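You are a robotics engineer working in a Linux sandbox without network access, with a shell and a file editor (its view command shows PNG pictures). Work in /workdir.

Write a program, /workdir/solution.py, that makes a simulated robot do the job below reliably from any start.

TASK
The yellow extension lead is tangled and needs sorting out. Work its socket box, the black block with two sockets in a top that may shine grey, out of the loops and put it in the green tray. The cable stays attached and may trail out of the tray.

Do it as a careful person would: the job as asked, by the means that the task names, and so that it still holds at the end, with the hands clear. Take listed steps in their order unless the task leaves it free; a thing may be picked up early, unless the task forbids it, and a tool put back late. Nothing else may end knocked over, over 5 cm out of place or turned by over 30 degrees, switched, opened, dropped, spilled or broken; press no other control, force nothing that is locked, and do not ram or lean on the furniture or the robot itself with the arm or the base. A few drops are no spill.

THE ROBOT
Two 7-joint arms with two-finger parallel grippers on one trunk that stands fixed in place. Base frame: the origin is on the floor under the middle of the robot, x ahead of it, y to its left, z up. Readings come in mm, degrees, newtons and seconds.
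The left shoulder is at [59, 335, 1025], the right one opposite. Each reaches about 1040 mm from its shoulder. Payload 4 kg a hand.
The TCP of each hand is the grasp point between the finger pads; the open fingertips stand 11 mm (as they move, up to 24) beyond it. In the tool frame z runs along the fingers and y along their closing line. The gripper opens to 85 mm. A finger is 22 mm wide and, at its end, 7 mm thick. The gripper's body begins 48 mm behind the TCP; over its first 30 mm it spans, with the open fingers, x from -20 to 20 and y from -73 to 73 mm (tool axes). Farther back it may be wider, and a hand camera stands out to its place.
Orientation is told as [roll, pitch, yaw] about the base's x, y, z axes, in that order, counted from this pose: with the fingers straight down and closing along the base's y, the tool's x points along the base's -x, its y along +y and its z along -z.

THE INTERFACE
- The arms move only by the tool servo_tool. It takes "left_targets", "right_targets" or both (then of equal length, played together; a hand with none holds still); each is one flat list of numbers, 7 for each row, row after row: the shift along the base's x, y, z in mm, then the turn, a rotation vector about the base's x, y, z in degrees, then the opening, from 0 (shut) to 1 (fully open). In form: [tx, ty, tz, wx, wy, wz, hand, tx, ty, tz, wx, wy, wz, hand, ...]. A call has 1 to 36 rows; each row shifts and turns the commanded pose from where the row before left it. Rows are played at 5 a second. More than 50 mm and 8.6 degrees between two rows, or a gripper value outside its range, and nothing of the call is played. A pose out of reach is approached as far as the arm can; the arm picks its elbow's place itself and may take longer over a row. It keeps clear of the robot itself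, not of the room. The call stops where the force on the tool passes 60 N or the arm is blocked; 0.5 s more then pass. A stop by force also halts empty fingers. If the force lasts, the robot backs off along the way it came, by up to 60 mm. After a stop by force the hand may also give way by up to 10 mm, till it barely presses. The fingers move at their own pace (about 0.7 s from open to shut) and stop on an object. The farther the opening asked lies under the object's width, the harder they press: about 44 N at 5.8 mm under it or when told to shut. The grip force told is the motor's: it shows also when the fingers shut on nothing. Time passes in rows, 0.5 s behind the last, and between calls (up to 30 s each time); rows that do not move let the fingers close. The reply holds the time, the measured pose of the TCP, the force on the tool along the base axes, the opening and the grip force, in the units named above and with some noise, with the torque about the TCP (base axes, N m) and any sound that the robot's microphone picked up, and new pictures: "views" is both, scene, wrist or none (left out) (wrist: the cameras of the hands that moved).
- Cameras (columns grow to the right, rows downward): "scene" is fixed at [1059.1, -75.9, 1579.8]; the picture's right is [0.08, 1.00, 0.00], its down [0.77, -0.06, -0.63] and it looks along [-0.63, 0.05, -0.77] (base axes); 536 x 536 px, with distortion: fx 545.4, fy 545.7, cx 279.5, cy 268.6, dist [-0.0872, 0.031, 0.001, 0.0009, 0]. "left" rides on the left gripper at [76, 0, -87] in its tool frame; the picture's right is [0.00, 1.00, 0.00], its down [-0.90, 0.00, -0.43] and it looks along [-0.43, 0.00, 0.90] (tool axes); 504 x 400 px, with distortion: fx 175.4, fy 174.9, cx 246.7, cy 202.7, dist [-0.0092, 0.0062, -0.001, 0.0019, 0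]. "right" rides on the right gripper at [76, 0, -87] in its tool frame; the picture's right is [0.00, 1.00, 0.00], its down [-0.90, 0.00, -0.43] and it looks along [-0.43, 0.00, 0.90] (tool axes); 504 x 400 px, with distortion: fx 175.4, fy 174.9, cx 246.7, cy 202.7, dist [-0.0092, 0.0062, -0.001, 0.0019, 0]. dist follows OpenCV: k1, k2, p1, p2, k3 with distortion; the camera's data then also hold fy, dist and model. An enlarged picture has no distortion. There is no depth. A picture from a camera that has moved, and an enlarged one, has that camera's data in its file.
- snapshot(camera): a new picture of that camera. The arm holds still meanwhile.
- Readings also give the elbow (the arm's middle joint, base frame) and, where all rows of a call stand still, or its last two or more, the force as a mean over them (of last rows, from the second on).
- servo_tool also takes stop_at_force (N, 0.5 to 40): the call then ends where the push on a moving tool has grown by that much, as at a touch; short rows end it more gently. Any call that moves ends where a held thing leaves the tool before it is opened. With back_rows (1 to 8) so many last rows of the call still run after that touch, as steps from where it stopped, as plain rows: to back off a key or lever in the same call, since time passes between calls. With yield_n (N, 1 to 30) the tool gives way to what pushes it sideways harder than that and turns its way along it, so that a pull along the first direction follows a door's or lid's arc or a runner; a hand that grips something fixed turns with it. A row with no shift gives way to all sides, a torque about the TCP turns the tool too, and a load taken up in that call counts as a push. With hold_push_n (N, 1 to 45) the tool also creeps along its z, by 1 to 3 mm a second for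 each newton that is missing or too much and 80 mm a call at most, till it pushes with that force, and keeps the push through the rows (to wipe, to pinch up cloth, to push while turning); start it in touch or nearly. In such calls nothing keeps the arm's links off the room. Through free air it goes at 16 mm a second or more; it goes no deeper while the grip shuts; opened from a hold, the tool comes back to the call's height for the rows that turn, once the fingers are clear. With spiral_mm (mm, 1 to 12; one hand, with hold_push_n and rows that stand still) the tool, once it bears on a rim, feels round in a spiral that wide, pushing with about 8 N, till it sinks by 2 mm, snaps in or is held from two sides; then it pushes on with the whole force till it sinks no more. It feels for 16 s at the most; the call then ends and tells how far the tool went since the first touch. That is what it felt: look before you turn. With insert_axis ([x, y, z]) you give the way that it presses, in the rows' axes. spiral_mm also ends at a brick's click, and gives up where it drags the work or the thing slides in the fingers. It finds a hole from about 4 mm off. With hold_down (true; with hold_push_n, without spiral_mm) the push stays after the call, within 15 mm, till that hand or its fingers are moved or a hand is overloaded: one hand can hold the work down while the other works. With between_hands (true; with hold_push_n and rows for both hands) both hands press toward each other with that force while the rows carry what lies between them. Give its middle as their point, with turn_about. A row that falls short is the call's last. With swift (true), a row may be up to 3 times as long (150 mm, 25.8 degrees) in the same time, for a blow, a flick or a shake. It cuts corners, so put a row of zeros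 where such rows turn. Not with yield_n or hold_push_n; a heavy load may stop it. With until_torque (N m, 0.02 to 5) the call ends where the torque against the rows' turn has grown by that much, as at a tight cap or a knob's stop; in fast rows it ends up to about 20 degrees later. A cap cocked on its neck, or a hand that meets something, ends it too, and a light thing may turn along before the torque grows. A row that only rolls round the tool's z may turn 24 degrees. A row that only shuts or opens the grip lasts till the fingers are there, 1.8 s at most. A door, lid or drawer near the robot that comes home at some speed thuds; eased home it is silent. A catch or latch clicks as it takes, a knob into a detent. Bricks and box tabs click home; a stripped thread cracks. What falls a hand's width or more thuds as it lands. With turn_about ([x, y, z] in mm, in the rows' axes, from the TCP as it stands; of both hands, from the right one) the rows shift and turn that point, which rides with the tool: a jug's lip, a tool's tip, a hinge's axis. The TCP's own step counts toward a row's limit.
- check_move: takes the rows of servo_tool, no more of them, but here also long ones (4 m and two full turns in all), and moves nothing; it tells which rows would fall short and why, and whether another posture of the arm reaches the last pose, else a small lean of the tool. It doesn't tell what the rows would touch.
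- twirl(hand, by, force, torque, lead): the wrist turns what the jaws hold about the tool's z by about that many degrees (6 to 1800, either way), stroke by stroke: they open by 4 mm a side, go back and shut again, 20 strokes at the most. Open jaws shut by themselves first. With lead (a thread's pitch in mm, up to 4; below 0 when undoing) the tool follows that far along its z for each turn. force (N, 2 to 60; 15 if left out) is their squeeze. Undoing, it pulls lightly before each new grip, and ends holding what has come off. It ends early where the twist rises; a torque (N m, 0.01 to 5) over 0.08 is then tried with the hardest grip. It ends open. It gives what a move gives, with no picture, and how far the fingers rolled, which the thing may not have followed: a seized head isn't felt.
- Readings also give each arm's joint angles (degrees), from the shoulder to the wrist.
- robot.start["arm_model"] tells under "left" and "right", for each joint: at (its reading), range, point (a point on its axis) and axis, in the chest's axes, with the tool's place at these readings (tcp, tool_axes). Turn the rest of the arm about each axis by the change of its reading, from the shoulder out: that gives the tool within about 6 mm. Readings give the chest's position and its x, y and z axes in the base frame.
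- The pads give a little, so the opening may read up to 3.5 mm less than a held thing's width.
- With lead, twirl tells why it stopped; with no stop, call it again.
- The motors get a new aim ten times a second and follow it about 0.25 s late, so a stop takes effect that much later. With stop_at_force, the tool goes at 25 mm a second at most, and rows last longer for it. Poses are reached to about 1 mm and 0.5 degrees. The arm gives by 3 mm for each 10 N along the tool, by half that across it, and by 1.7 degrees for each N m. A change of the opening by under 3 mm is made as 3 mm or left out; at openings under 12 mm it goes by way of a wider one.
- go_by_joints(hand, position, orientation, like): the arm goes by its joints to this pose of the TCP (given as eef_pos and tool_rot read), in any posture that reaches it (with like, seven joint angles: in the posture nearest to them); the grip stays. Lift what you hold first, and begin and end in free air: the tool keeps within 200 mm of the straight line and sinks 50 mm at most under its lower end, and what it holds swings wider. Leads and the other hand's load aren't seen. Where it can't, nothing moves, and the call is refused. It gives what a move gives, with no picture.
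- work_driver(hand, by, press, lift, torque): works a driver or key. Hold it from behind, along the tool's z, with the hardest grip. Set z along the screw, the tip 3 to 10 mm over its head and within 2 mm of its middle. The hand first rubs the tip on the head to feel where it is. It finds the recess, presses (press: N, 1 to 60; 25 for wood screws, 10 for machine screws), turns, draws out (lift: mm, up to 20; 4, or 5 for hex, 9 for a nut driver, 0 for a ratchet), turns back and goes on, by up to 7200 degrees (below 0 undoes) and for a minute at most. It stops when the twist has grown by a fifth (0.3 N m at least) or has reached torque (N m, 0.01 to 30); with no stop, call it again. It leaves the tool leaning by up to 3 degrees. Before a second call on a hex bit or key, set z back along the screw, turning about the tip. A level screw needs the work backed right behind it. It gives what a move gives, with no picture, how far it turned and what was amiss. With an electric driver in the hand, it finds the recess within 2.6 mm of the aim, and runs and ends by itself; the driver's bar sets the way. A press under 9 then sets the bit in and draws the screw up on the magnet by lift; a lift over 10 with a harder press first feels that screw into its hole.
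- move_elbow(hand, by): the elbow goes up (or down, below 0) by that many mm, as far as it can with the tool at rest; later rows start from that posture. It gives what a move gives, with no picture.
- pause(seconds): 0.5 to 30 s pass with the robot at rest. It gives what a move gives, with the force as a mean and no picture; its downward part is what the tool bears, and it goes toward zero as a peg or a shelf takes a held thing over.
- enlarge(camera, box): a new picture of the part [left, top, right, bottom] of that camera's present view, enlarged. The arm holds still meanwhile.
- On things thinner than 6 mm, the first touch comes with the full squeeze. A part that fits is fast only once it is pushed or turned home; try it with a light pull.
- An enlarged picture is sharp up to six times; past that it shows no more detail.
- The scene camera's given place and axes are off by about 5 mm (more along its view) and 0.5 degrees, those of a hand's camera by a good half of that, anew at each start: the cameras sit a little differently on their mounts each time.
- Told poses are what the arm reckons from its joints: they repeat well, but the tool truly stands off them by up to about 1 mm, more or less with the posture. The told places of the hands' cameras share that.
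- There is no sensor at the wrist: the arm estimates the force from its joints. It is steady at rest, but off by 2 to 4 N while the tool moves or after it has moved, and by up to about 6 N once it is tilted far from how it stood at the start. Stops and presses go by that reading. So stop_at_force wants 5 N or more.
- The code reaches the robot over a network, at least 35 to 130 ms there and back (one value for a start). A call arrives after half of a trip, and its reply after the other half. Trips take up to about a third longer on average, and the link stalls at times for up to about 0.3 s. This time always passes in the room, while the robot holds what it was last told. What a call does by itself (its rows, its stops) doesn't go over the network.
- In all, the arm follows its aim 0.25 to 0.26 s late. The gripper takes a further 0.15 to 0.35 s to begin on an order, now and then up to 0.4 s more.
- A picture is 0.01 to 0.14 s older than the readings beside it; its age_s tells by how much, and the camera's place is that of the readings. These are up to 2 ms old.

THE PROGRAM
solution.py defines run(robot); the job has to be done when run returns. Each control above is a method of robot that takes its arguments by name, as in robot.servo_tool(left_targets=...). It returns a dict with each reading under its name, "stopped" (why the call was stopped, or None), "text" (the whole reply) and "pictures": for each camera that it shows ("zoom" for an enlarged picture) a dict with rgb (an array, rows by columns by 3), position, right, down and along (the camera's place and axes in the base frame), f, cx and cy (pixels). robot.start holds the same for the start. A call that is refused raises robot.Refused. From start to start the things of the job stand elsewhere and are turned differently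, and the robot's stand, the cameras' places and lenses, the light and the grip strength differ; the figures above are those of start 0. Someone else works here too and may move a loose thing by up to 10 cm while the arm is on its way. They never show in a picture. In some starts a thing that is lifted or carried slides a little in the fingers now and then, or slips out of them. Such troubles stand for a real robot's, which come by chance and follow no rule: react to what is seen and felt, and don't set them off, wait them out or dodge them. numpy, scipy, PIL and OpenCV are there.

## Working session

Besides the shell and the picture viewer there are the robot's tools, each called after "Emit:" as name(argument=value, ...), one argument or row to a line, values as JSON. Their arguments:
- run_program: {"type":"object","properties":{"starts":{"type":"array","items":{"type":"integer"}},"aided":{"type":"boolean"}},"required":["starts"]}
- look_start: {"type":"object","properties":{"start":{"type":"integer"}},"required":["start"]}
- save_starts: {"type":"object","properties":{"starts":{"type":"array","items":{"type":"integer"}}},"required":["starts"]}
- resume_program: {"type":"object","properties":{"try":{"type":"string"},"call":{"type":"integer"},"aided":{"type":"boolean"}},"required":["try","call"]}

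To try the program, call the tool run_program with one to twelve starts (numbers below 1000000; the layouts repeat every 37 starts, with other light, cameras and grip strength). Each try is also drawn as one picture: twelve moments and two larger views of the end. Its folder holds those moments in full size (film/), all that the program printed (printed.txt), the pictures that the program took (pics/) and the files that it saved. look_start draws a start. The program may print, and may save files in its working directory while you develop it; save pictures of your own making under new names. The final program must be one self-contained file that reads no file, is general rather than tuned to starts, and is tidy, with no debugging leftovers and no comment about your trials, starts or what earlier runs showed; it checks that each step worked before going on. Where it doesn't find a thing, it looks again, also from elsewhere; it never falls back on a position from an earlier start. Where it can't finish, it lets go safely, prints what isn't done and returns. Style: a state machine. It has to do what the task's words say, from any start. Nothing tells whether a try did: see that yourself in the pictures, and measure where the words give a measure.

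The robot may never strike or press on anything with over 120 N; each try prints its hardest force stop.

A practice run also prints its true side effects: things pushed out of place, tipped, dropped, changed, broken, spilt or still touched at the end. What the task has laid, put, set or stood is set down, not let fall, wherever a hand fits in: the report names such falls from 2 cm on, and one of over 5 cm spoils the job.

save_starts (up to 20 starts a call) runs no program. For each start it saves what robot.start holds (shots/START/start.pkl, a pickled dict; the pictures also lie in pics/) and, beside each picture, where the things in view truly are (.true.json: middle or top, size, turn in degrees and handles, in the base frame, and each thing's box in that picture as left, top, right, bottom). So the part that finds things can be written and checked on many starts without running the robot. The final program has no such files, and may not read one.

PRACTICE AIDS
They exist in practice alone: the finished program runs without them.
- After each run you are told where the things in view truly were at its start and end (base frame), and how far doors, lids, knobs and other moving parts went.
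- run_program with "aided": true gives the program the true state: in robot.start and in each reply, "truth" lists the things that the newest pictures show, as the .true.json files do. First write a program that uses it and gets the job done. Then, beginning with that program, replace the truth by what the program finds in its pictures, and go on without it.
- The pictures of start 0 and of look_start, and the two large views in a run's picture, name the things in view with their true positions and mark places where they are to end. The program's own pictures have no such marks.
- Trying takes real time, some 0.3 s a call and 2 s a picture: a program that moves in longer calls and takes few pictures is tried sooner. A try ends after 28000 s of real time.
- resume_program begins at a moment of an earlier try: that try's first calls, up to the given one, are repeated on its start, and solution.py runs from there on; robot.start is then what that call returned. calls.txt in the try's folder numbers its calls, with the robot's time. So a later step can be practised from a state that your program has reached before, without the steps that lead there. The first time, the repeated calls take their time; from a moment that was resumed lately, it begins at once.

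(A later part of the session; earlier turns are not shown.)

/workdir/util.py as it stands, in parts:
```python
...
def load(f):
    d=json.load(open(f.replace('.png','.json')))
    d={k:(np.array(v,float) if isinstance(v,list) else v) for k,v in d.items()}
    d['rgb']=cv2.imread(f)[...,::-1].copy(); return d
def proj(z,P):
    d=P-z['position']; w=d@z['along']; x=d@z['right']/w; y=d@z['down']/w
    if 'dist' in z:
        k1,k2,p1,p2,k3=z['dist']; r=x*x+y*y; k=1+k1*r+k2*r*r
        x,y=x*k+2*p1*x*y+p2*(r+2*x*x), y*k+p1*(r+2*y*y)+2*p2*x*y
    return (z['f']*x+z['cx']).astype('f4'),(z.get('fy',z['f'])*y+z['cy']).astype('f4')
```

View /workdir/pics/m.png

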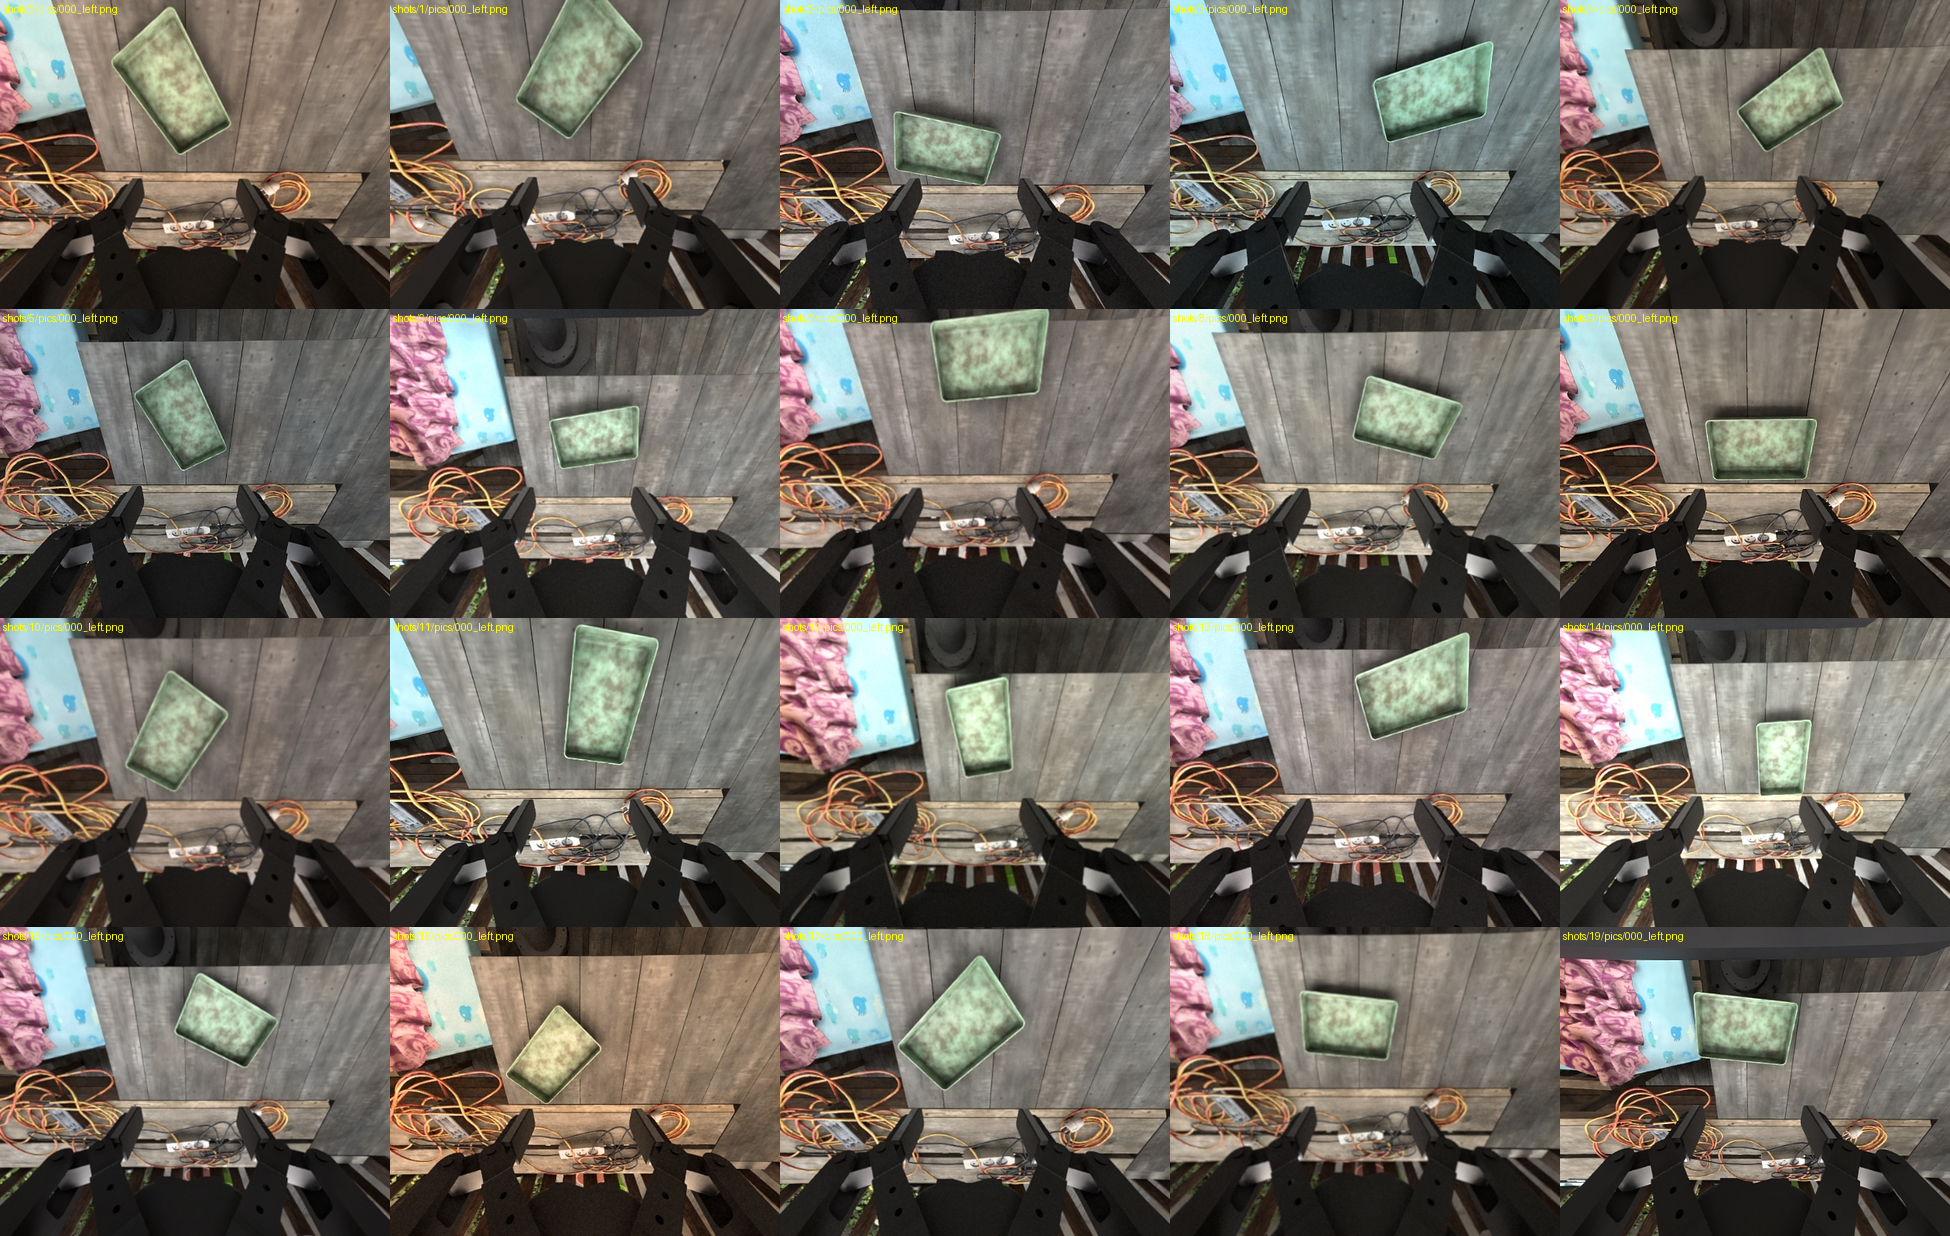

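```bash
mkdir -p /workdir/src; cd /workdir; cat > src/a_vision.py <<'E'
"""Free the socket box of a tangled extension lead and set it down in the green tray.

The strands that lie across the box are pinched and lifted over its nose (the end
without the cable), so that only its own cable follows when it is carried away.
All lengths are in mm, all angles in degrees, all poses in the base frame.
"""
import itertools
from collections import Counter
from dataclasses import dataclass
from enum import Enum, auto

import cv2
import numpy as np
from scipy.spatial.transform import Rotation

BOX = np.array([142.0, 66.0, 40.0])     # its x runs from the cable end to the nose
BOX_BEVEL = 4.3                         # dark edge round the box's shining top
TRAY = np.array([240.0, 150.0, 45.0])
TRAY_WALL = 5.0
CABLE = 7.0
UP = np.array([0.0, 0.0, 1.0])


# ---------------------------------------------------------------- geometry

def wrap(angle, period=360.0):
    return (angle + period / 2) % period - period / 2


def bearing(vector):
    return float(np.degrees(np.arctan2(vector[1], vector[0])))


def towards(angle):
    return np.array([np.cos(np.radians(angle)), np.sin(np.radians(angle)), 0.0])


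def turn(rotvec):
    return Rotation.from_rotvec(rotvec, degrees=True).as_matrix()


def turn_between(start, end):
    return Rotation.from_matrix(end @ start.T).as_rotvec(degrees=True)


def corners(size):
    return np.array(list(itertools.product((-0.5, 0.5), repeat=3))) * size


@dataclass
class Pose:
    pos: np.ndarray
    rot: np.ndarray

    @staticmethod
    def level(pos, heading):
        return Pose(np.array(pos, float), turn(UP * heading))

    @property
    def heading(self):
        return bearing(self.rot[:, 0])

    @property
    def tilt(self):
        return float(np.degrees(np.arccos(min(1.0, abs(self.rot[2, 2])))))

    def at(self, local):
        return np.asarray(local, float) @ self.rot.T + self.pos

    def local(self, points):
        return (points - self.pos) @ self.rot

    def shifted(self, shift):
        return Pose(self.pos + shift, self.rot)

    def at_height(self, z):
        return self.shifted(UP * (z - self.pos[2]))

    def inverse(self):
        return Pose(-self.pos @ self.rot, self.rot.T)

    def __matmul__(self, other):
        return Pose(self.at(other.pos), self.rot @ other.rot)


# ---------------------------------------------------------------- pictures

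def ramp(values, low, high):
    return np.clip((values - low) / (high - low), 0.0, 1.0).astype(np.float32)


class View:
    """A picture with its camera, split into layers that do not depend on the colour cast."""

    def __init__(self, picture):
        self.eye = np.array(picture["position"], float)
        self.axes = np.array([picture[k] for k in ("right", "down", "along")], float)
        self.focal = np.array([picture["f"], picture.get("fy", picture["f"])])
        self.middle = np.array([picture["cx"], picture["cy"]])
        self.dist = picture.get("dist", np.zeros(5))
        rgb = np.asarray(picture["rgb"], np.float32)
        self.clear = np.ones(rgb.shape[:2], np.float32)
        logs = np.log(cv2.GaussianBlur(rgb, (0, 0), 1.0) + 12.0)
        bright = logs.mean(axis=2)
        lit = bright > np.percentile(bright, 40)
        red, green, blue = np.moveaxis(logs - self.wood_colour(logs[lit]), 2, 0)
        cool = blue - (red + green) / 2
        self.layers = {
            "light": np.log(cv2.GaussianBlur(rgb.min(axis=2), (0, 0), 0.6) + 20.0),
            "green": ramp(np.minimum(green - red, green - blue), 0.01, 0.07),
            "grey": (ramp(cool, 0.03, 0.09) * ramp(abs(green - red - 0.07), 0.2, 0.12)
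                     * ramp(blue, -0.7, -0.4)),
            "warm": red - blue,
        }

    @staticmethod
    def wood_colour(logs):
        """The commonest colour among the lit pixels, which serves as white."""
        tint = logs - logs.mean(axis=1, keepdims=True)
        usual = np.ones(len(logs), bool)
        for share in (60, 40, 25):
            off = np.linalg.norm(tint - np.median(tint[usual], axis=0), axis=1)
            usual = off <= np.percentile(off, share)
        return logs[usual].mean(axis=0)

    def project(self, points):
        seen = (points - self.eye) @ self.axes.T
        depth = np.maximum(seen[..., 2], 5.0)
        x, y = np.clip(seen[..., 0] / depth, -3, 3), np.clip(seen[..., 1] / depth, -3, 3)
        k1, k2, p1, p2, k3 = self.dist
        r2 = np.minimum(x * x + y * y, np.sum((self.middle / self.focal) ** 2) * 1.3)
        gain = 1 + r2 * (k1 + r2 * (k2 + r2 * k3))
        bent = np.stack([x * gain + 2 * p1 * x * y + p2 * (r2 + 2 * x * x),
                         y * gain + p1 * (r2 + 2 * y * y) + 2 * p2 * x * y], axis=-1)
        return (bent * self.focal + self.middle).astype(np.float32)

    def hide(self, points):
        """Leave out what lies behind the convex body with these corners."""
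        hull = cv2.convexHull(self.project(points).astype(np.int32))
        cv2.fillConvexPoly(self.clear, hull, 0.0)

    def sample(self, layer, points):
        """A layer's values at a two-dimensional array of points, and which of them are in sight."""
        pixels = self.project(points)
        return (cv2.remap(self.layers[layer], pixels, None, cv2.INTER_LINEAR),
                cv2.remap(self.clear, pixels, None, cv2.INTER_NEAREST))


def grid(xs, ys, z):
    x, y = np.meshgrid(xs, ys, indexing="ij")
    return np.stack([x, y, np.full(x.shape, float(z))], axis=-1)


def search(views, layer, size, heights, around, span):
    """Level poses, the likeliest first, at which a top of this size and colour stands out."""
    cell, border = 5.0, 18.0
    steps = np.arange(-span, span + 1, cell)
    half = np.ceil((np.hypot(*size[:2]) / 2 + border) / cell)
    patch = grid(*[np.arange(-half, half + 1) * cell] * 2, 0)
    kernels = {}
    for heading in range(0, 180, 10):
        outside = (abs(patch @ turn(UP * heading)) - size / 2).max(axis=2)
        top, ring = outside < -2, (outside > 2) & (outside < border)
        kernels[heading] = (top / top.sum() - ring / ring.sum()).astype(np.float32)
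    found = []
    for z in heights:
        plane = grid(around[0] + steps, around[1] + steps, z)
        values, clear = np.moveaxis([view.sample(layer, plane) for view in views], 1, 0)
        plan = (values * clear).sum(axis=0) / (clear.sum(axis=0) + 0.5)
        for heading, kernel in kernels.items():
            match = cv2.filter2D(plan, -1, kernel, borderType=cv2.BORDER_REPLICATE)
            peaks = (match > 0.12) & (match == cv2.dilate(match, np.ones((21, 21))))
            found += [(score, point, heading) for score, point in zip(match[peaks], plane[peaks])]
    poses = []
    for _, point, heading in sorted(found, key=lambda item: -item[0]):
        if all(np.linalg.norm((point - pose.pos)[:2]) > size[1] for pose in poses):
            poses.append(Pose.level(point - UP * size[2] / 2, heading))
    return poses


def outline(size, inset):
    """Points round the top of a block, and the outward direction at each."""
    points, outward = [], []
    for axis, sign in itertools.product((0, 1), (-1, 1)):
        normal, along = np.eye(3)[axis] * sign, np.eye(3)[1 - axis]
        for share in np.linspace(-0.42, 0.42, 14 + 8 * axis):
            points.append(normal * (size[axis] / 2 - inset) + UP * size[2] / 2
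                          + along * share * (size[1 - axis] - 2 * inset))
            outward.append(normal)
    return np.array(points), np.array(outward)


def edge_step(view, layer, contrast, pos, rot, points, across):
    """For many poses: the summed fall of a layer across an outline, and the points in sight."""
    inner, clear_in = view.sample(layer, (points - across) @ rot.transpose(0, 2, 1) + pos[:, None])
    outer, clear_out = view.sample(layer, (points + across) @ rot.transpose(0, 2, 1) + pos[:, None])
    clear = clear_in * clear_out
    return np.array([(np.tanh((inner - outer) / contrast) * clear).sum(axis=1), clear.sum(axis=1)])


def box_edges(view, pos, rot, blur):
    points, outward = outline(BOX, BOX_BEVEL)
    shine = edge_step(view, "light", 0.25, pos, rot, points, outward * min(blur, 3.0))
    if blur < 3.0:
        return shine
    colour = edge_step(view, "grey", 0.8, pos, rot, points, outward * blur)
    return (shine + colour) / 2


def tray_edges(view, pos, rot, blur):
    points, outward = outline(TRAY, 0.0)
    eye = Pose(pos[0], rot[0]).local(view.eye)
    points[((eye - points) * outward).sum(axis=1) > 0, 2] *= -1  # a near wall ends at its foot
    return edge_step(view, "green", 0.6, pos, rot, points, outward * blur * 1.5)


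def fit(views, edges, guess, spread):
    """Refine a pose until its outline lies on the edges in the pictures.

    spread is the doubt in the guess: shifts along and turns about its own axes.
    Gives the pose and how well the outline in sight is borne out, from 0 to 1.
    """
    random = np.random.default_rng(0)
    spread = np.array(spread, float)
    mean, cover = np.zeros(6), np.eye(6)
    for blur in np.geomspace(9.0, 1.6, 18):
        trials = random.multivariate_normal(mean, cover, 300)
        trials[0] = mean
        pos, rot = guess.at(trials[:, :3] * spread[:3]), guess.rot @ turn(trials[:, 3:] * spread[3:])
        step, count = sum(edges(view, pos, rot, blur) for view in views)
        scores = step / (np.median(count) + 5)
        best = trials[np.argsort(-scores)[:30]]
        moved = best - mean
        mean, cover = best.mean(axis=0), 0.75 * moved.T @ moved / len(best) + 0.25 * cover
    mean = mean * spread
    pose = guess @ Pose(mean[:3], turn(mean[3:]))
    step, count = sum(edges(view, pose.pos[None], pose.rot[None], 2.2) for view in views)
    return pose, float(step[0] / (count[0] + 5))
E
cat > t1.py <<'E'
import sys,pickle,json,time
exec(open('src/a_vision.py').read())
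def tool(r,h): return Pose(np.array(r[h+'_eef_pos'],float),Rotation.from_euler('xyz',r[h+'_tool_rot'],degrees=True).as_matrix()@np.diag([-1.,1,-1]))
def mk(r,c):
    v=View(r['pictures'][c])
    if c!='scene':
        t=tool(r,c); g=r[c+'_finger_gap']/2
        parts=[[(x,y,z) for x,z in((20,-46),(-20,-46),(38,-85)) for y in(-40,40)]]
        for s in(-1,1):
            parts.append([(x,s*y,z) for x in(-12,12) for y in(g-1,g+10) for z in(-25,26-g*0.27)])
            parts.append([(x,s*y,z) for x in(-20,20) for y,z in((g-1,-24),(g+22,-20),(78,-50),(78,-80),(18,-80))])
        for p in parts: v.hide(t.at(p))
    return v
if __name__=='__main__':
  rows=[]
  for s in range(20):
    st=pickle.load(open(f'shots/{s}/start.pkl','rb'))
    T={t['name']:t for c in['scene','left','right'] for t in json.load(open(f'shots/{s}/pics/000_{c}.true.json'))['things']}
    V=[mk(st,c) for c in('scene','left','right')]
    t0=time.time()
    c=search(V,'green',TRAY,np.arange(640,900,25),(550,0),650)
    p,sc=fit(V,tray_edges,c[0],[10,10,15,0,0,6])
    t=T['pale green tray']; b=T['black socket box']
    t1=time.time()
    cb=search(V,'grey',BOX,p.pos[2]-22+np.array([40,60]),(550,0),650)
    print(s,len(c),(c[0].pos-t['centre']).round(),(p.pos-t['centre']).round(1),round(wrap(p.heading-t['yaw'],180),1),round(sc,2),round(t1-t0,1),'|',[(q.pos-b['centre']).round().tolist()+[round(q.heading)] for q in cb[:2]],len(cb))
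    if s in(0,3,16,12):
        row=[]
        for v,c in zip(V,('scene','left','right')):
            im=np.dstack([v.layers['grey'],v.layers['green'],ramp(v.layers['warm'],.1,.5)])*200+st['pictures'][c]['rgb'][...,::-1]*.2+(1-v.clear[...,None])*40
            row.append(cv2.resize(im,(504,400)))
        rows.append(np.hstack(row))
  cv2.imwrite('pics/m.png',np.vstack(rows).clip(0,255).astype('u1'))
E
python3 t1.py
```

```text
0 3 [1. 1. 0.] [-0.1 -0.7  4.3] 0.1 0.66 1.0 | [[12.0, -1.0, -10.0, 20], [-608.0, 689.0, 10.0, 130]] 15
1 5 [-1.  7.  0.] [1.7 1.2 2. ] -0.2 0.71 1.4 | [[7.0, -1.0, -12.0, 20], [-613.0, 559.0, 8.0, 40]] 26
2 5 [-1. -4.  0.] [  9.2  -1.4 -13.5] 0.7 0.49 1.2 | [[17.0, -6.0, -7.0, 30], [-193.0, -101.0, -27.0, 40]] 10
3 2 [ -4. -11.  26.] [-6.3 -3.9 12.7] -0.7 0.5 1.3 | [[17.0, 4.0, -1.0, 30], [-478.0, -326.0, 19.0, 10]] 30
4 3 [-6. -4.  0.] [-3.6 -3.9  2.9] 0.7 0.7 0.9 | [[17.0, 4.0, -11.0, 20], [-563.0, 499.0, 9.0, 130]] 14
5 3 [3. 2. 0.] [ 1.1 -0.  -0.3] 0.6 0.71 0.9 | [[17.0, -6.0, -14.0, 30], [-663.0, 539.0, -14.0, 40]] 14
6 4 [-4.  3.  0.] [-2.7 -1.7  6.7] -0.1 0.7 0.9 | [[2.0, 4.0, 13.0, 20], [-658.0, 539.0, -7.0, 30]] 25
7 2 [  3. -15.  26.] [-1.6 -9.4 20. ] 0.7 0.71 0.9 | [[2.0, 4.0, 6.0, 20], [-468.0, -346.0, 26.0, 10]] 8
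8 3 [-4. -9. 26.] [-3.5 -1.5 11.3] 0.1 0.6 0.9 | [[17.0, 4.0, -3.0, 20], [-393.0, 4.0, -3.0, 170]] 10
9 5 [-1.  2.  0.] [ 0.4  5.1 -3. ] 1.2 0.66 1.0 | [[12.0, -6.0, -17.0, 20], [-548.0, -16.0, 3.0, 160]] 26
10 2 [ 0. -2.  0.] [-2.1 -1.1  7.1] -0.3 0.64 0.9 | [[17.0, -6.0, -7.0, 20], [-693.0, 539.0, -7.0, 50]] 29
11 3 [ 1. -3.  0.] [ 0.1 -3.1  0.4] -0.2 0.75 1.0 | [[22.0, -11.0, -14.0, 0], [-718.0, -426.0, 6.0, 90]] 11
12 9 [-6.  0.  0.] [-4.7 -0.1  2.7] -0.6 0.66 1.2 | [[17.0, -6.0, -11.0, 30], [-643.0, -236.0, -11.0, 10]] 16
13 2 [ 0. -8. 26.] [-5.5 -6.2  6.6] -0.0 0.67 1.2 | [[7.0, 9.0, 13.0, 20], [-518.0, -241.0, 13.0, 170]] 14
14 5 [-4.  3.  0.] [-5.   2.8  1.7] 0.9 0.74 1.2 | [[7.0, -1.0, -12.0, 20], [-463.0, -176.0, -12.0, 70]] 24
15 1 [ 4. -4.  0.] [ 2.5 -1.3  4.5] -0.5 0.64 1.2 | [[12.0, -6.0, -10.0, 20], [-518.0, -216.0, 10.0, 30]] 12
16 2 [  5. -11.   0.] [-4.3 -0.9  5. ] -0.3 0.49 1.2 | [[-8.0, -6.0, 11.0, 20], [-608.0, 159.0, 11.0, 110]] 20
17 3 [-3.  6.  0.] [2.4 0.3 5.7] 1.1 0.62 1.2 | [[17.0, 4.0, -8.0, 30], [-833.0, 354.0, 12.0, 10]] 28
18 3 [ 0. 11. 26.] [ 6.5 -0.8  9. ] 2.1 0.6 1.1 | [[27.0, 4.0, -5.0, 20], [-478.0, 219.0, -5.0, 90]] 9
19 5 [1. 6. 0.] [-0.7  2.8 -1.4] 1.2 0.53 0.9 | [[7.0, -11.0, -15.0, 20], [-568.0, -31.0, 5.0, 50]] 22
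```

View /workdir/pics/m.png

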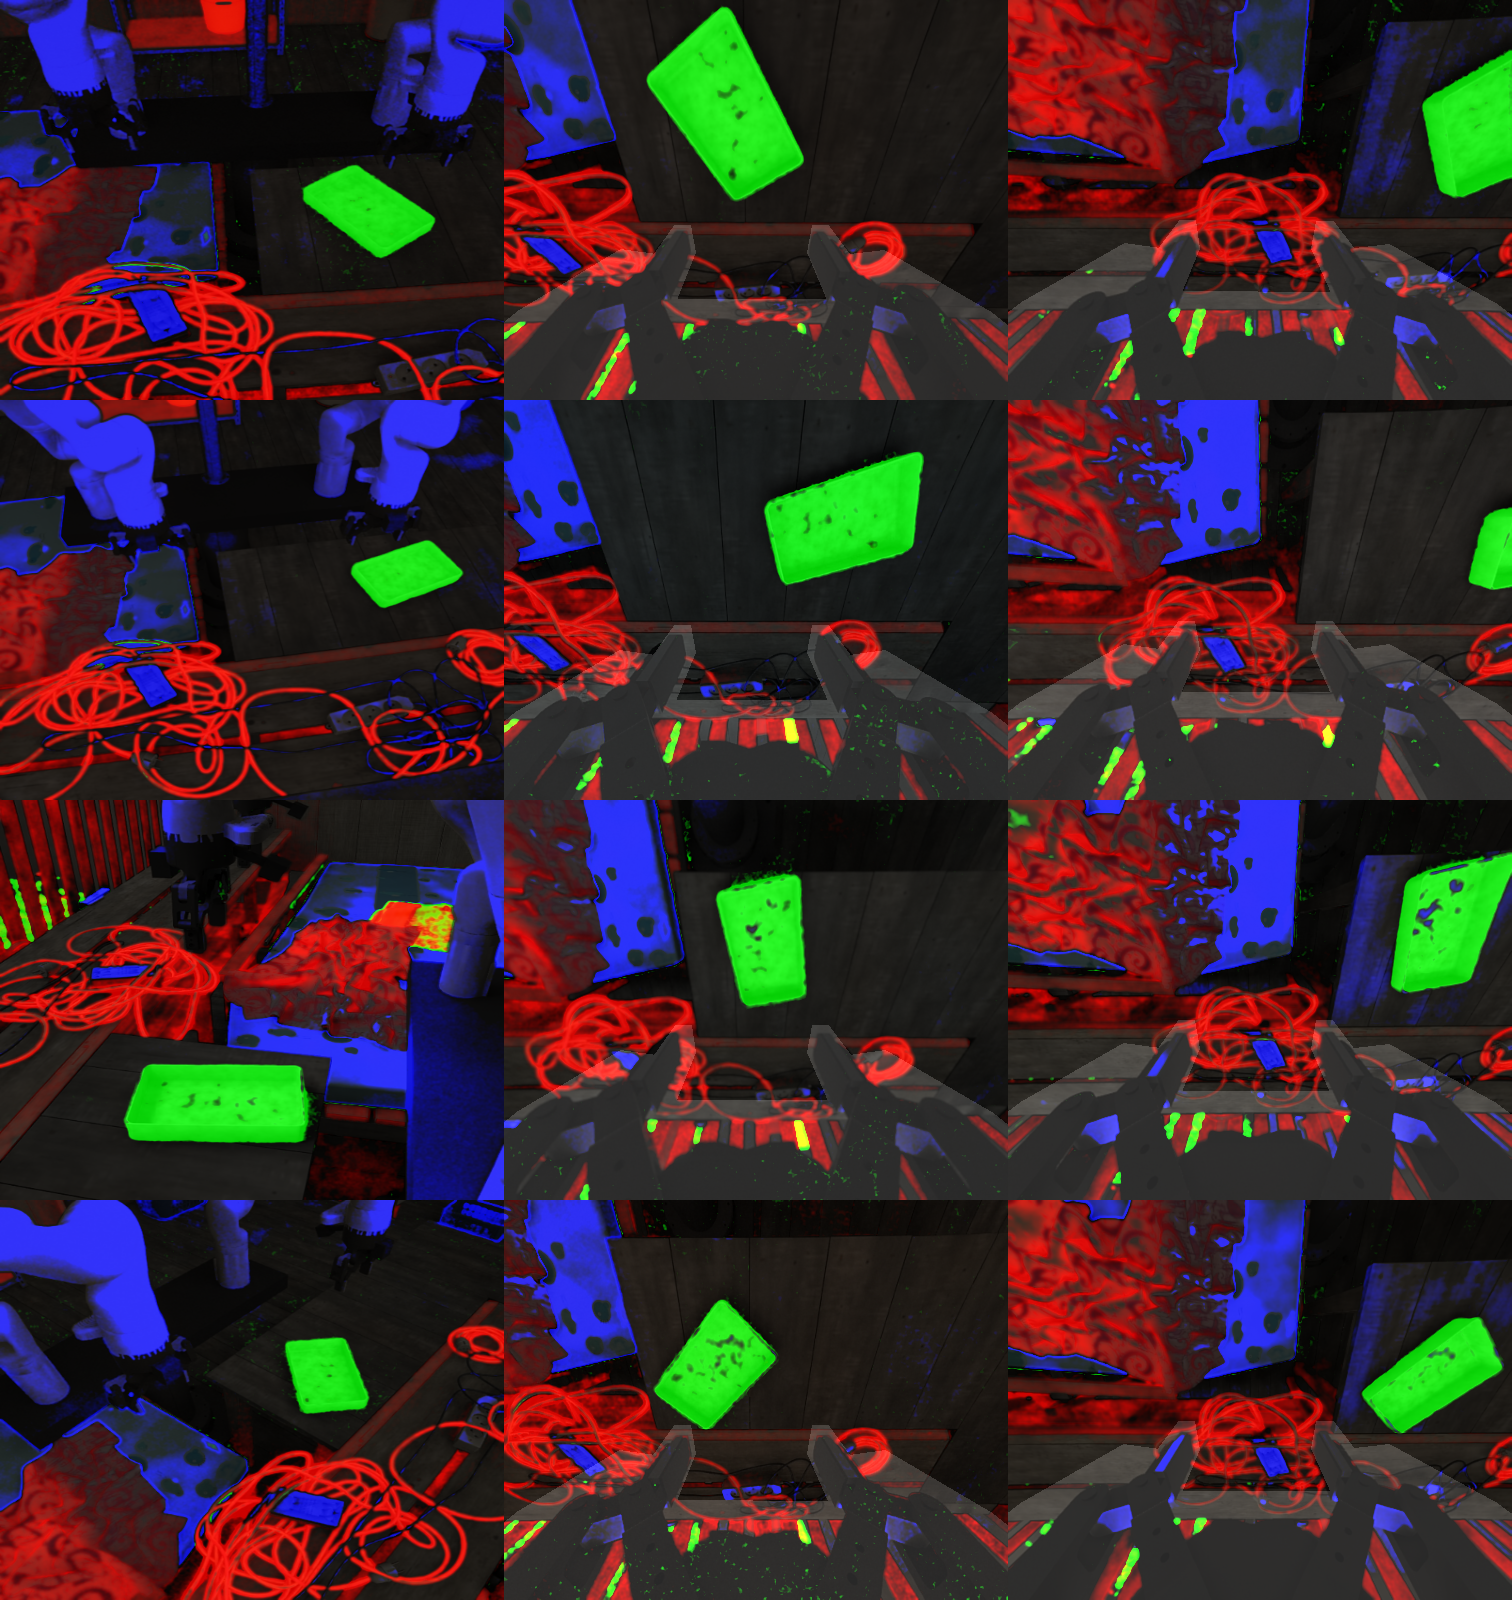

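```bash
cd /workdir && ls && cat src/a_vision.py && cat t1.py
```

```text
exp_head.py
mont.py
pics
runs
shots
show.py
solution.py
src
start0
t1.py
util.py
"""Free the socket box of a tangled extension lead and set it down in the green tray.

The strands that lie across the box are pinched and lifted over its nose (the end
without the cable), so that only its own cable follows when it is carried away.
All lengths are in mm, all angles in degrees, all poses in the base frame.
"""
import itertools
from collections import Counter
from dataclasses import dataclass
from enum import Enum, auto

import cv2
import numpy as np
from scipy.spatial.transform import Rotation

BOX = np.array([142.0, 66.0, 40.0])     # its x runs from the cable end to the nose
BOX_BEVEL = 4.3                         # dark edge round the box's shining top
TRAY = np.array([240.0, 150.0, 45.0])
TRAY_WALL = 5.0
CABLE = 7.0
UP = np.array([0.0, 0.0, 1.0])


# ---------------------------------------------------------------- geometry

def wrap(angle, period=360.0):
    return (angle + period / 2) % period - period / 2


def bearing(vector):
    return float(np.degrees(np.arctan2(vector[1], vector[0])))


def towards(angle):
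    return np.array([np.cos(np.radians(angle)), np.sin(np.radians(angle)), 0.0])


def turn(rotvec):
    return Rotation.from_rotvec(rotvec, degrees=True).as_matrix()


def turn_between(start, end):
    return Rotation.from_matrix(end @ start.T).as_rotvec(degrees=True)


def corners(size):
    return np.array(list(itertools.product((-0.5, 0.5), repeat=3))) * size


@dataclass
class Pose:
    pos: np.ndarray
    rot: np.ndarray

    @staticmethod
    def level(pos, heading):
        return Pose(np.array(pos, float), turn(UP * heading))

    @property
    def heading(self):
        return bearing(self.rot[:, 0])

    @property
    def tilt(self):
        return float(np.degrees(np.arccos(min(1.0, abs(self.rot[2, 2])))))

    def at(self, local):
        return np.asarray(local, float) @ self.rot.T + self.pos

    def local(self, points):
        return (points - self.pos) @ self.rot

    def shifted(self, shift):
        return Pose(self.pos + shift, self.rot)

    def at_height(self, z):
        return self.shifted(UP * (z - self.pos[2]))

    def inverse(self):
        return Pose(-self.pos @ self.rot, self.rot.T)

    def __matmul__(self, other):
        return Pose(self.at(other.pos), self.rot @ other.rot)


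# ---------------------------------------------------------------- pictures

def ramp(values, low, high):
    return np.clip((values - low) / (high - low), 0.0, 1.0).astype(np.float32)


class View:
    """A picture with its camera, split into layers that do not depend on the colour cast."""

    def __init__(self, picture):
        self.eye = np.array(picture["position"], float)
        self.axes = np.array([picture[k] for k in ("right", "down", "along")], float)
        self.focal = np.array([picture["f"], picture.get("fy", picture["f"])])
        self.middle = np.array([picture["cx"], picture["cy"]])
        self.dist = picture.get("dist", np.zeros(5))
        rgb = np.asarray(picture["rgb"], np.float32)
        self.clear = np.ones(rgb.shape[:2], np.float32)
        logs = np.log(cv2.GaussianBlur(rgb, (0, 0), 1.0) + 12.0)
        bright = logs.mean(axis=2)
        lit = bright > np.percentile(bright, 40)
        red, green, blue = np.moveaxis(logs - self.wood_colour(logs[lit]), 2, 0)
        cool = blue - (red + green) / 2
        self.layers = {
            "light": np.log(cv2.GaussianBlur(rgb.min(axis=2), (0, 0), 0.6) + 20.0),
            "green": ramp(np.minimum(green - red, green - blue), 0.01, 0.07),
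            "grey": (ramp(cool, 0.03, 0.09) * ramp(abs(green - red - 0.07), 0.2, 0.12)
                     * ramp(blue, -0.7, -0.4)),
            "warm": red - blue,
        }

    @staticmethod
    def wood_colour(logs):
        """The commonest colour among the lit pixels, which serves as white."""
        tint = logs - logs.mean(axis=1, keepdims=True)
        usual = np.ones(len(logs), bool)
        for share in (60, 40, 25):
            off = np.linalg.norm(tint - np.median(tint[usual], axis=0), axis=1)
            usual = off <= np.percentile(off, share)
        return logs[usual].mean(axis=0)

    def project(self, points):
        seen = (points - self.eye) @ self.axes.T
        depth = np.maximum(seen[..., 2], 5.0)
        x, y = np.clip(seen[..., 0] / depth, -3, 3), np.clip(seen[..., 1] / depth, -3, 3)
        k1, k2, p1, p2, k3 = self.dist
        r2 = np.minimum(x * x + y * y, np.sum((self.middle / self.focal) ** 2) * 1.3)
        gain = 1 + r2 * (k1 + r2 * (k2 + r2 * k3))
        bent = np.stack([x * gain + 2 * p1 * x * y + p2 * (r2 + 2 * x * x),
                         y * gain + p1 * (r2 + 2 * y * y) + 2 * p2 * x * y], axis=-1)
        return (bent * self.focal + self.middle).astype(np.float32)

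    def hide(self, points):
        """Leave out what lies behind the convex body with these corners."""
        hull = cv2.convexHull(self.project(points).astype(np.int32))
        cv2.fillConvexPoly(self.clear, hull, 0.0)

    def sample(self, layer, points):
        """A layer's values at a two-dimensional array of points, and which of them are in sight."""
        pixels = self.project(points)
        return (cv2.remap(self.layers[layer], pixels, None, cv2.INTER_LINEAR),
                cv2.remap(self.clear, pixels, None, cv2.INTER_NEAREST))


def grid(xs, ys, z):
    x, y = np.meshgrid(xs, ys, indexing="ij")
    return np.stack([x, y, np.full(x.shape, float(z))], axis=-1)


def search(views, layer, size, heights, around, span):
    """Level poses, the likeliest first, at which a top of this size and colour stands out."""
    cell, border = 5.0, 18.0
    steps = np.arange(-span, span + 1, cell)
    half = np.ceil((np.hypot(*size[:2]) / 2 + border) / cell)
    patch = grid(*[np.arange(-half, half + 1) * cell] * 2, 0)
    kernels = {}
    for heading in range(0, 180, 10):
        outside = (abs(patch @ turn(UP * heading)) - size / 2).max(axis=2)
        top, ring = outside < -2, (outside > 2) & (outside < border)
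        kernels[heading] = (top / top.sum() - ring / ring.sum()).astype(np.float32)
    found = []
    for z in heights:
        plane = grid(around[0] + steps, around[1] + steps, z)
        values, clear = np.moveaxis([view.sample(layer, plane) for view in views], 1, 0)
        plan = (values * clear).sum(axis=0) / (clear.sum(axis=0) + 0.5)
        for heading, kernel in kernels.items():
            match = cv2.filter2D(plan, -1, kernel, borderType=cv2.BORDER_REPLICATE)
            peaks = (match > 0.12) & (match == cv2.dilate(match, np.ones((21, 21))))
            found += [(score, point, heading) for score, point in zip(match[peaks], plane[peaks])]
    poses = []
    for _, point, heading in sorted(found, key=lambda item: -item[0]):
        if all(np.linalg.norm((point - pose.pos)[:2]) > size[1] for pose in poses):
            poses.append(Pose.level(point - UP * size[2] / 2, heading))
    return poses


def outline(size, inset):
    """Points round the top of a block, and the outward direction at each."""
    points, outward = [], []
    for axis, sign in itertools.product((0, 1), (-1, 1)):
        normal, along = np.eye(3)[axis] * sign, np.eye(3)[1 - axis]
        for share in np.linspace(-0.42, 0.42, 14 + 8 * axis):
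            points.append(normal * (size[axis] / 2 - inset) + UP * size[2] / 2
                          + along * share * (size[1 - axis] - 2 * inset))
            outward.append(normal)
    return np.array(points), np.array(outward)


def edge_step(view, layer, contrast, pos, rot, points, across):
    """For many poses: the summed fall of a layer across an outline, and the points in sight."""
    inner, clear_in = view.sample(layer, (points - across) @ rot.transpose(0, 2, 1) + pos[:, None])
    outer, clear_out = view.sample(layer, (points + across) @ rot.transpose(0, 2, 1) + pos[:, None])
    clear = clear_in * clear_out
    return np.array([(np.tanh((inner - outer) / contrast) * clear).sum(axis=1), clear.sum(axis=1)])


def box_edges(view, pos, rot, blur):
    points, outward = outline(BOX, BOX_BEVEL)
    shine = edge_step(view, "light", 0.25, pos, rot, points, outward * min(blur, 3.0))
    if blur < 3.0:
        return shine
    colour = edge_step(view, "grey", 0.8, pos, rot, points, outward * blur)
    return (shine + colour) / 2


def tray_edges(view, pos, rot, blur):
    points, outward = outline(TRAY, 0.0)
    eye = Pose(pos[0], rot[0]).local(view.eye)
    points[((eye - points) * outward).sum(axis=1) > 0, 2] *= -1  # a near wall ends at its foot
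    return edge_step(view, "green", 0.6, pos, rot, points, outward * blur * 1.5)


def fit(views, edges, guess, spread):
    """Refine a pose until its outline lies on the edges in the pictures.

    spread is the doubt in the guess: shifts along and turns about its own axes.
    Gives the pose and how well the outline in sight is borne out, from 0 to 1.
    """
    random = np.random.default_rng(0)
    spread = np.array(spread, float)
    mean, cover = np.zeros(6), np.eye(6)
    for blur in np.geomspace(9.0, 1.6, 18):
        trials = random.multivariate_normal(mean, cover, 300)
        trials[0] = mean
        pos, rot = guess.at(trials[:, :3] * spread[:3]), guess.rot @ turn(trials[:, 3:] * spread[3:])
        step, count = sum(edges(view, pos, rot, blur) for view in views)
        scores = step / (np.median(count) + 5)
        best = trials[np.argsort(-scores)[:30]]
        moved = best - mean
        mean, cover = best.mean(axis=0), 0.75 * moved.T @ moved / len(best) + 0.25 * cover
    mean = mean * spread
    pose = guess @ Pose(mean[:3], turn(mean[3:]))
    step, count = sum(edges(view, pose.pos[None], pose.rot[None], 2.2) for view in views)
    return pose, float(step[0] / (count[0] + 5))
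import sys,pickle,json,time
exec(open('src/a_vision.py').read())
def tool(r,h): return Pose(np.array(r[h+'_eef_pos'],float),Rotation.from_euler('xyz',r[h+'_tool_rot'],degrees=True).as_matrix()@np.diag([-1.,1,-1]))
def mk(r,c):
    v=View(r['pictures'][c])
    if c!='scene':
        t=tool(r,c); g=r[c+'_finger_gap']/2
        parts=[[(x,y,z) for x,z in((20,-46),(-20,-46),(38,-85)) for y in(-40,40)]]
        for s in(-1,1):
            parts.append([(x,s*y,z) for x in(-12,12) for y in(g-1,g+10) for z in(-25,26-g*0.27)])
            parts.append([(x,s*y,z) for x in(-20,20) for y,z in((g-1,-24),(g+22,-20),(78,-50),(78,-80),(18,-80))])
        for p in parts: v.hide(t.at(p))
    return v
if __name__=='__main__':
  rows=[]
  for s in range(20):
    st=pickle.load(open(f'shots/{s}/start.pkl','rb'))
    T={t['name']:t for c in['scene','left','right'] for t in json.load(open(f'shots/{s}/pics/000_{c}.true.json'))['things']}
    V=[mk(st,c) for c in('scene','left','right')]
    t0=time.time()
    c=search(V,'green',TRAY,np.arange(640,900,25),(550,0),650)
    p,sc=fit(V,tray_edges,c[0],[10,10,15,0,0,6])
    t=T['pale green tray']; b=T['black socket box']
    t1=time.time()
    cb=search(V,'grey',BOX,p.pos[2]-22+np.array([40,60]),(550,0),650)
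    print(s,len(c),(c[0].pos-t['centre']).round(),(p.pos-t['centre']).round(1),round(wrap(p.heading-t['yaw'],180),1),round(sc,2),round(t1-t0,1),'|',[(q.pos-b['centre']).round().tolist()+[round(q.heading)] for q in cb[:2]],len(cb))
    if s in(0,3,16,12):
        row=[]
        for v,c in zip(V,('scene','left','right')):
            im=np.dstack([v.layers['grey'],v.layers['green'],ramp(v.layers['warm'],.1,.5)])*200+st['pictures'][c]['rgb'][...,::-1]*.2+(1-v.clear[...,None])*40
            row.append(cv2.resize(im,(504,400)))
        rows.append(np.hstack(row))
  cv2.imwrite('pics/m.png',np.vstack(rows).clip(0,255).astype('u1'))
```

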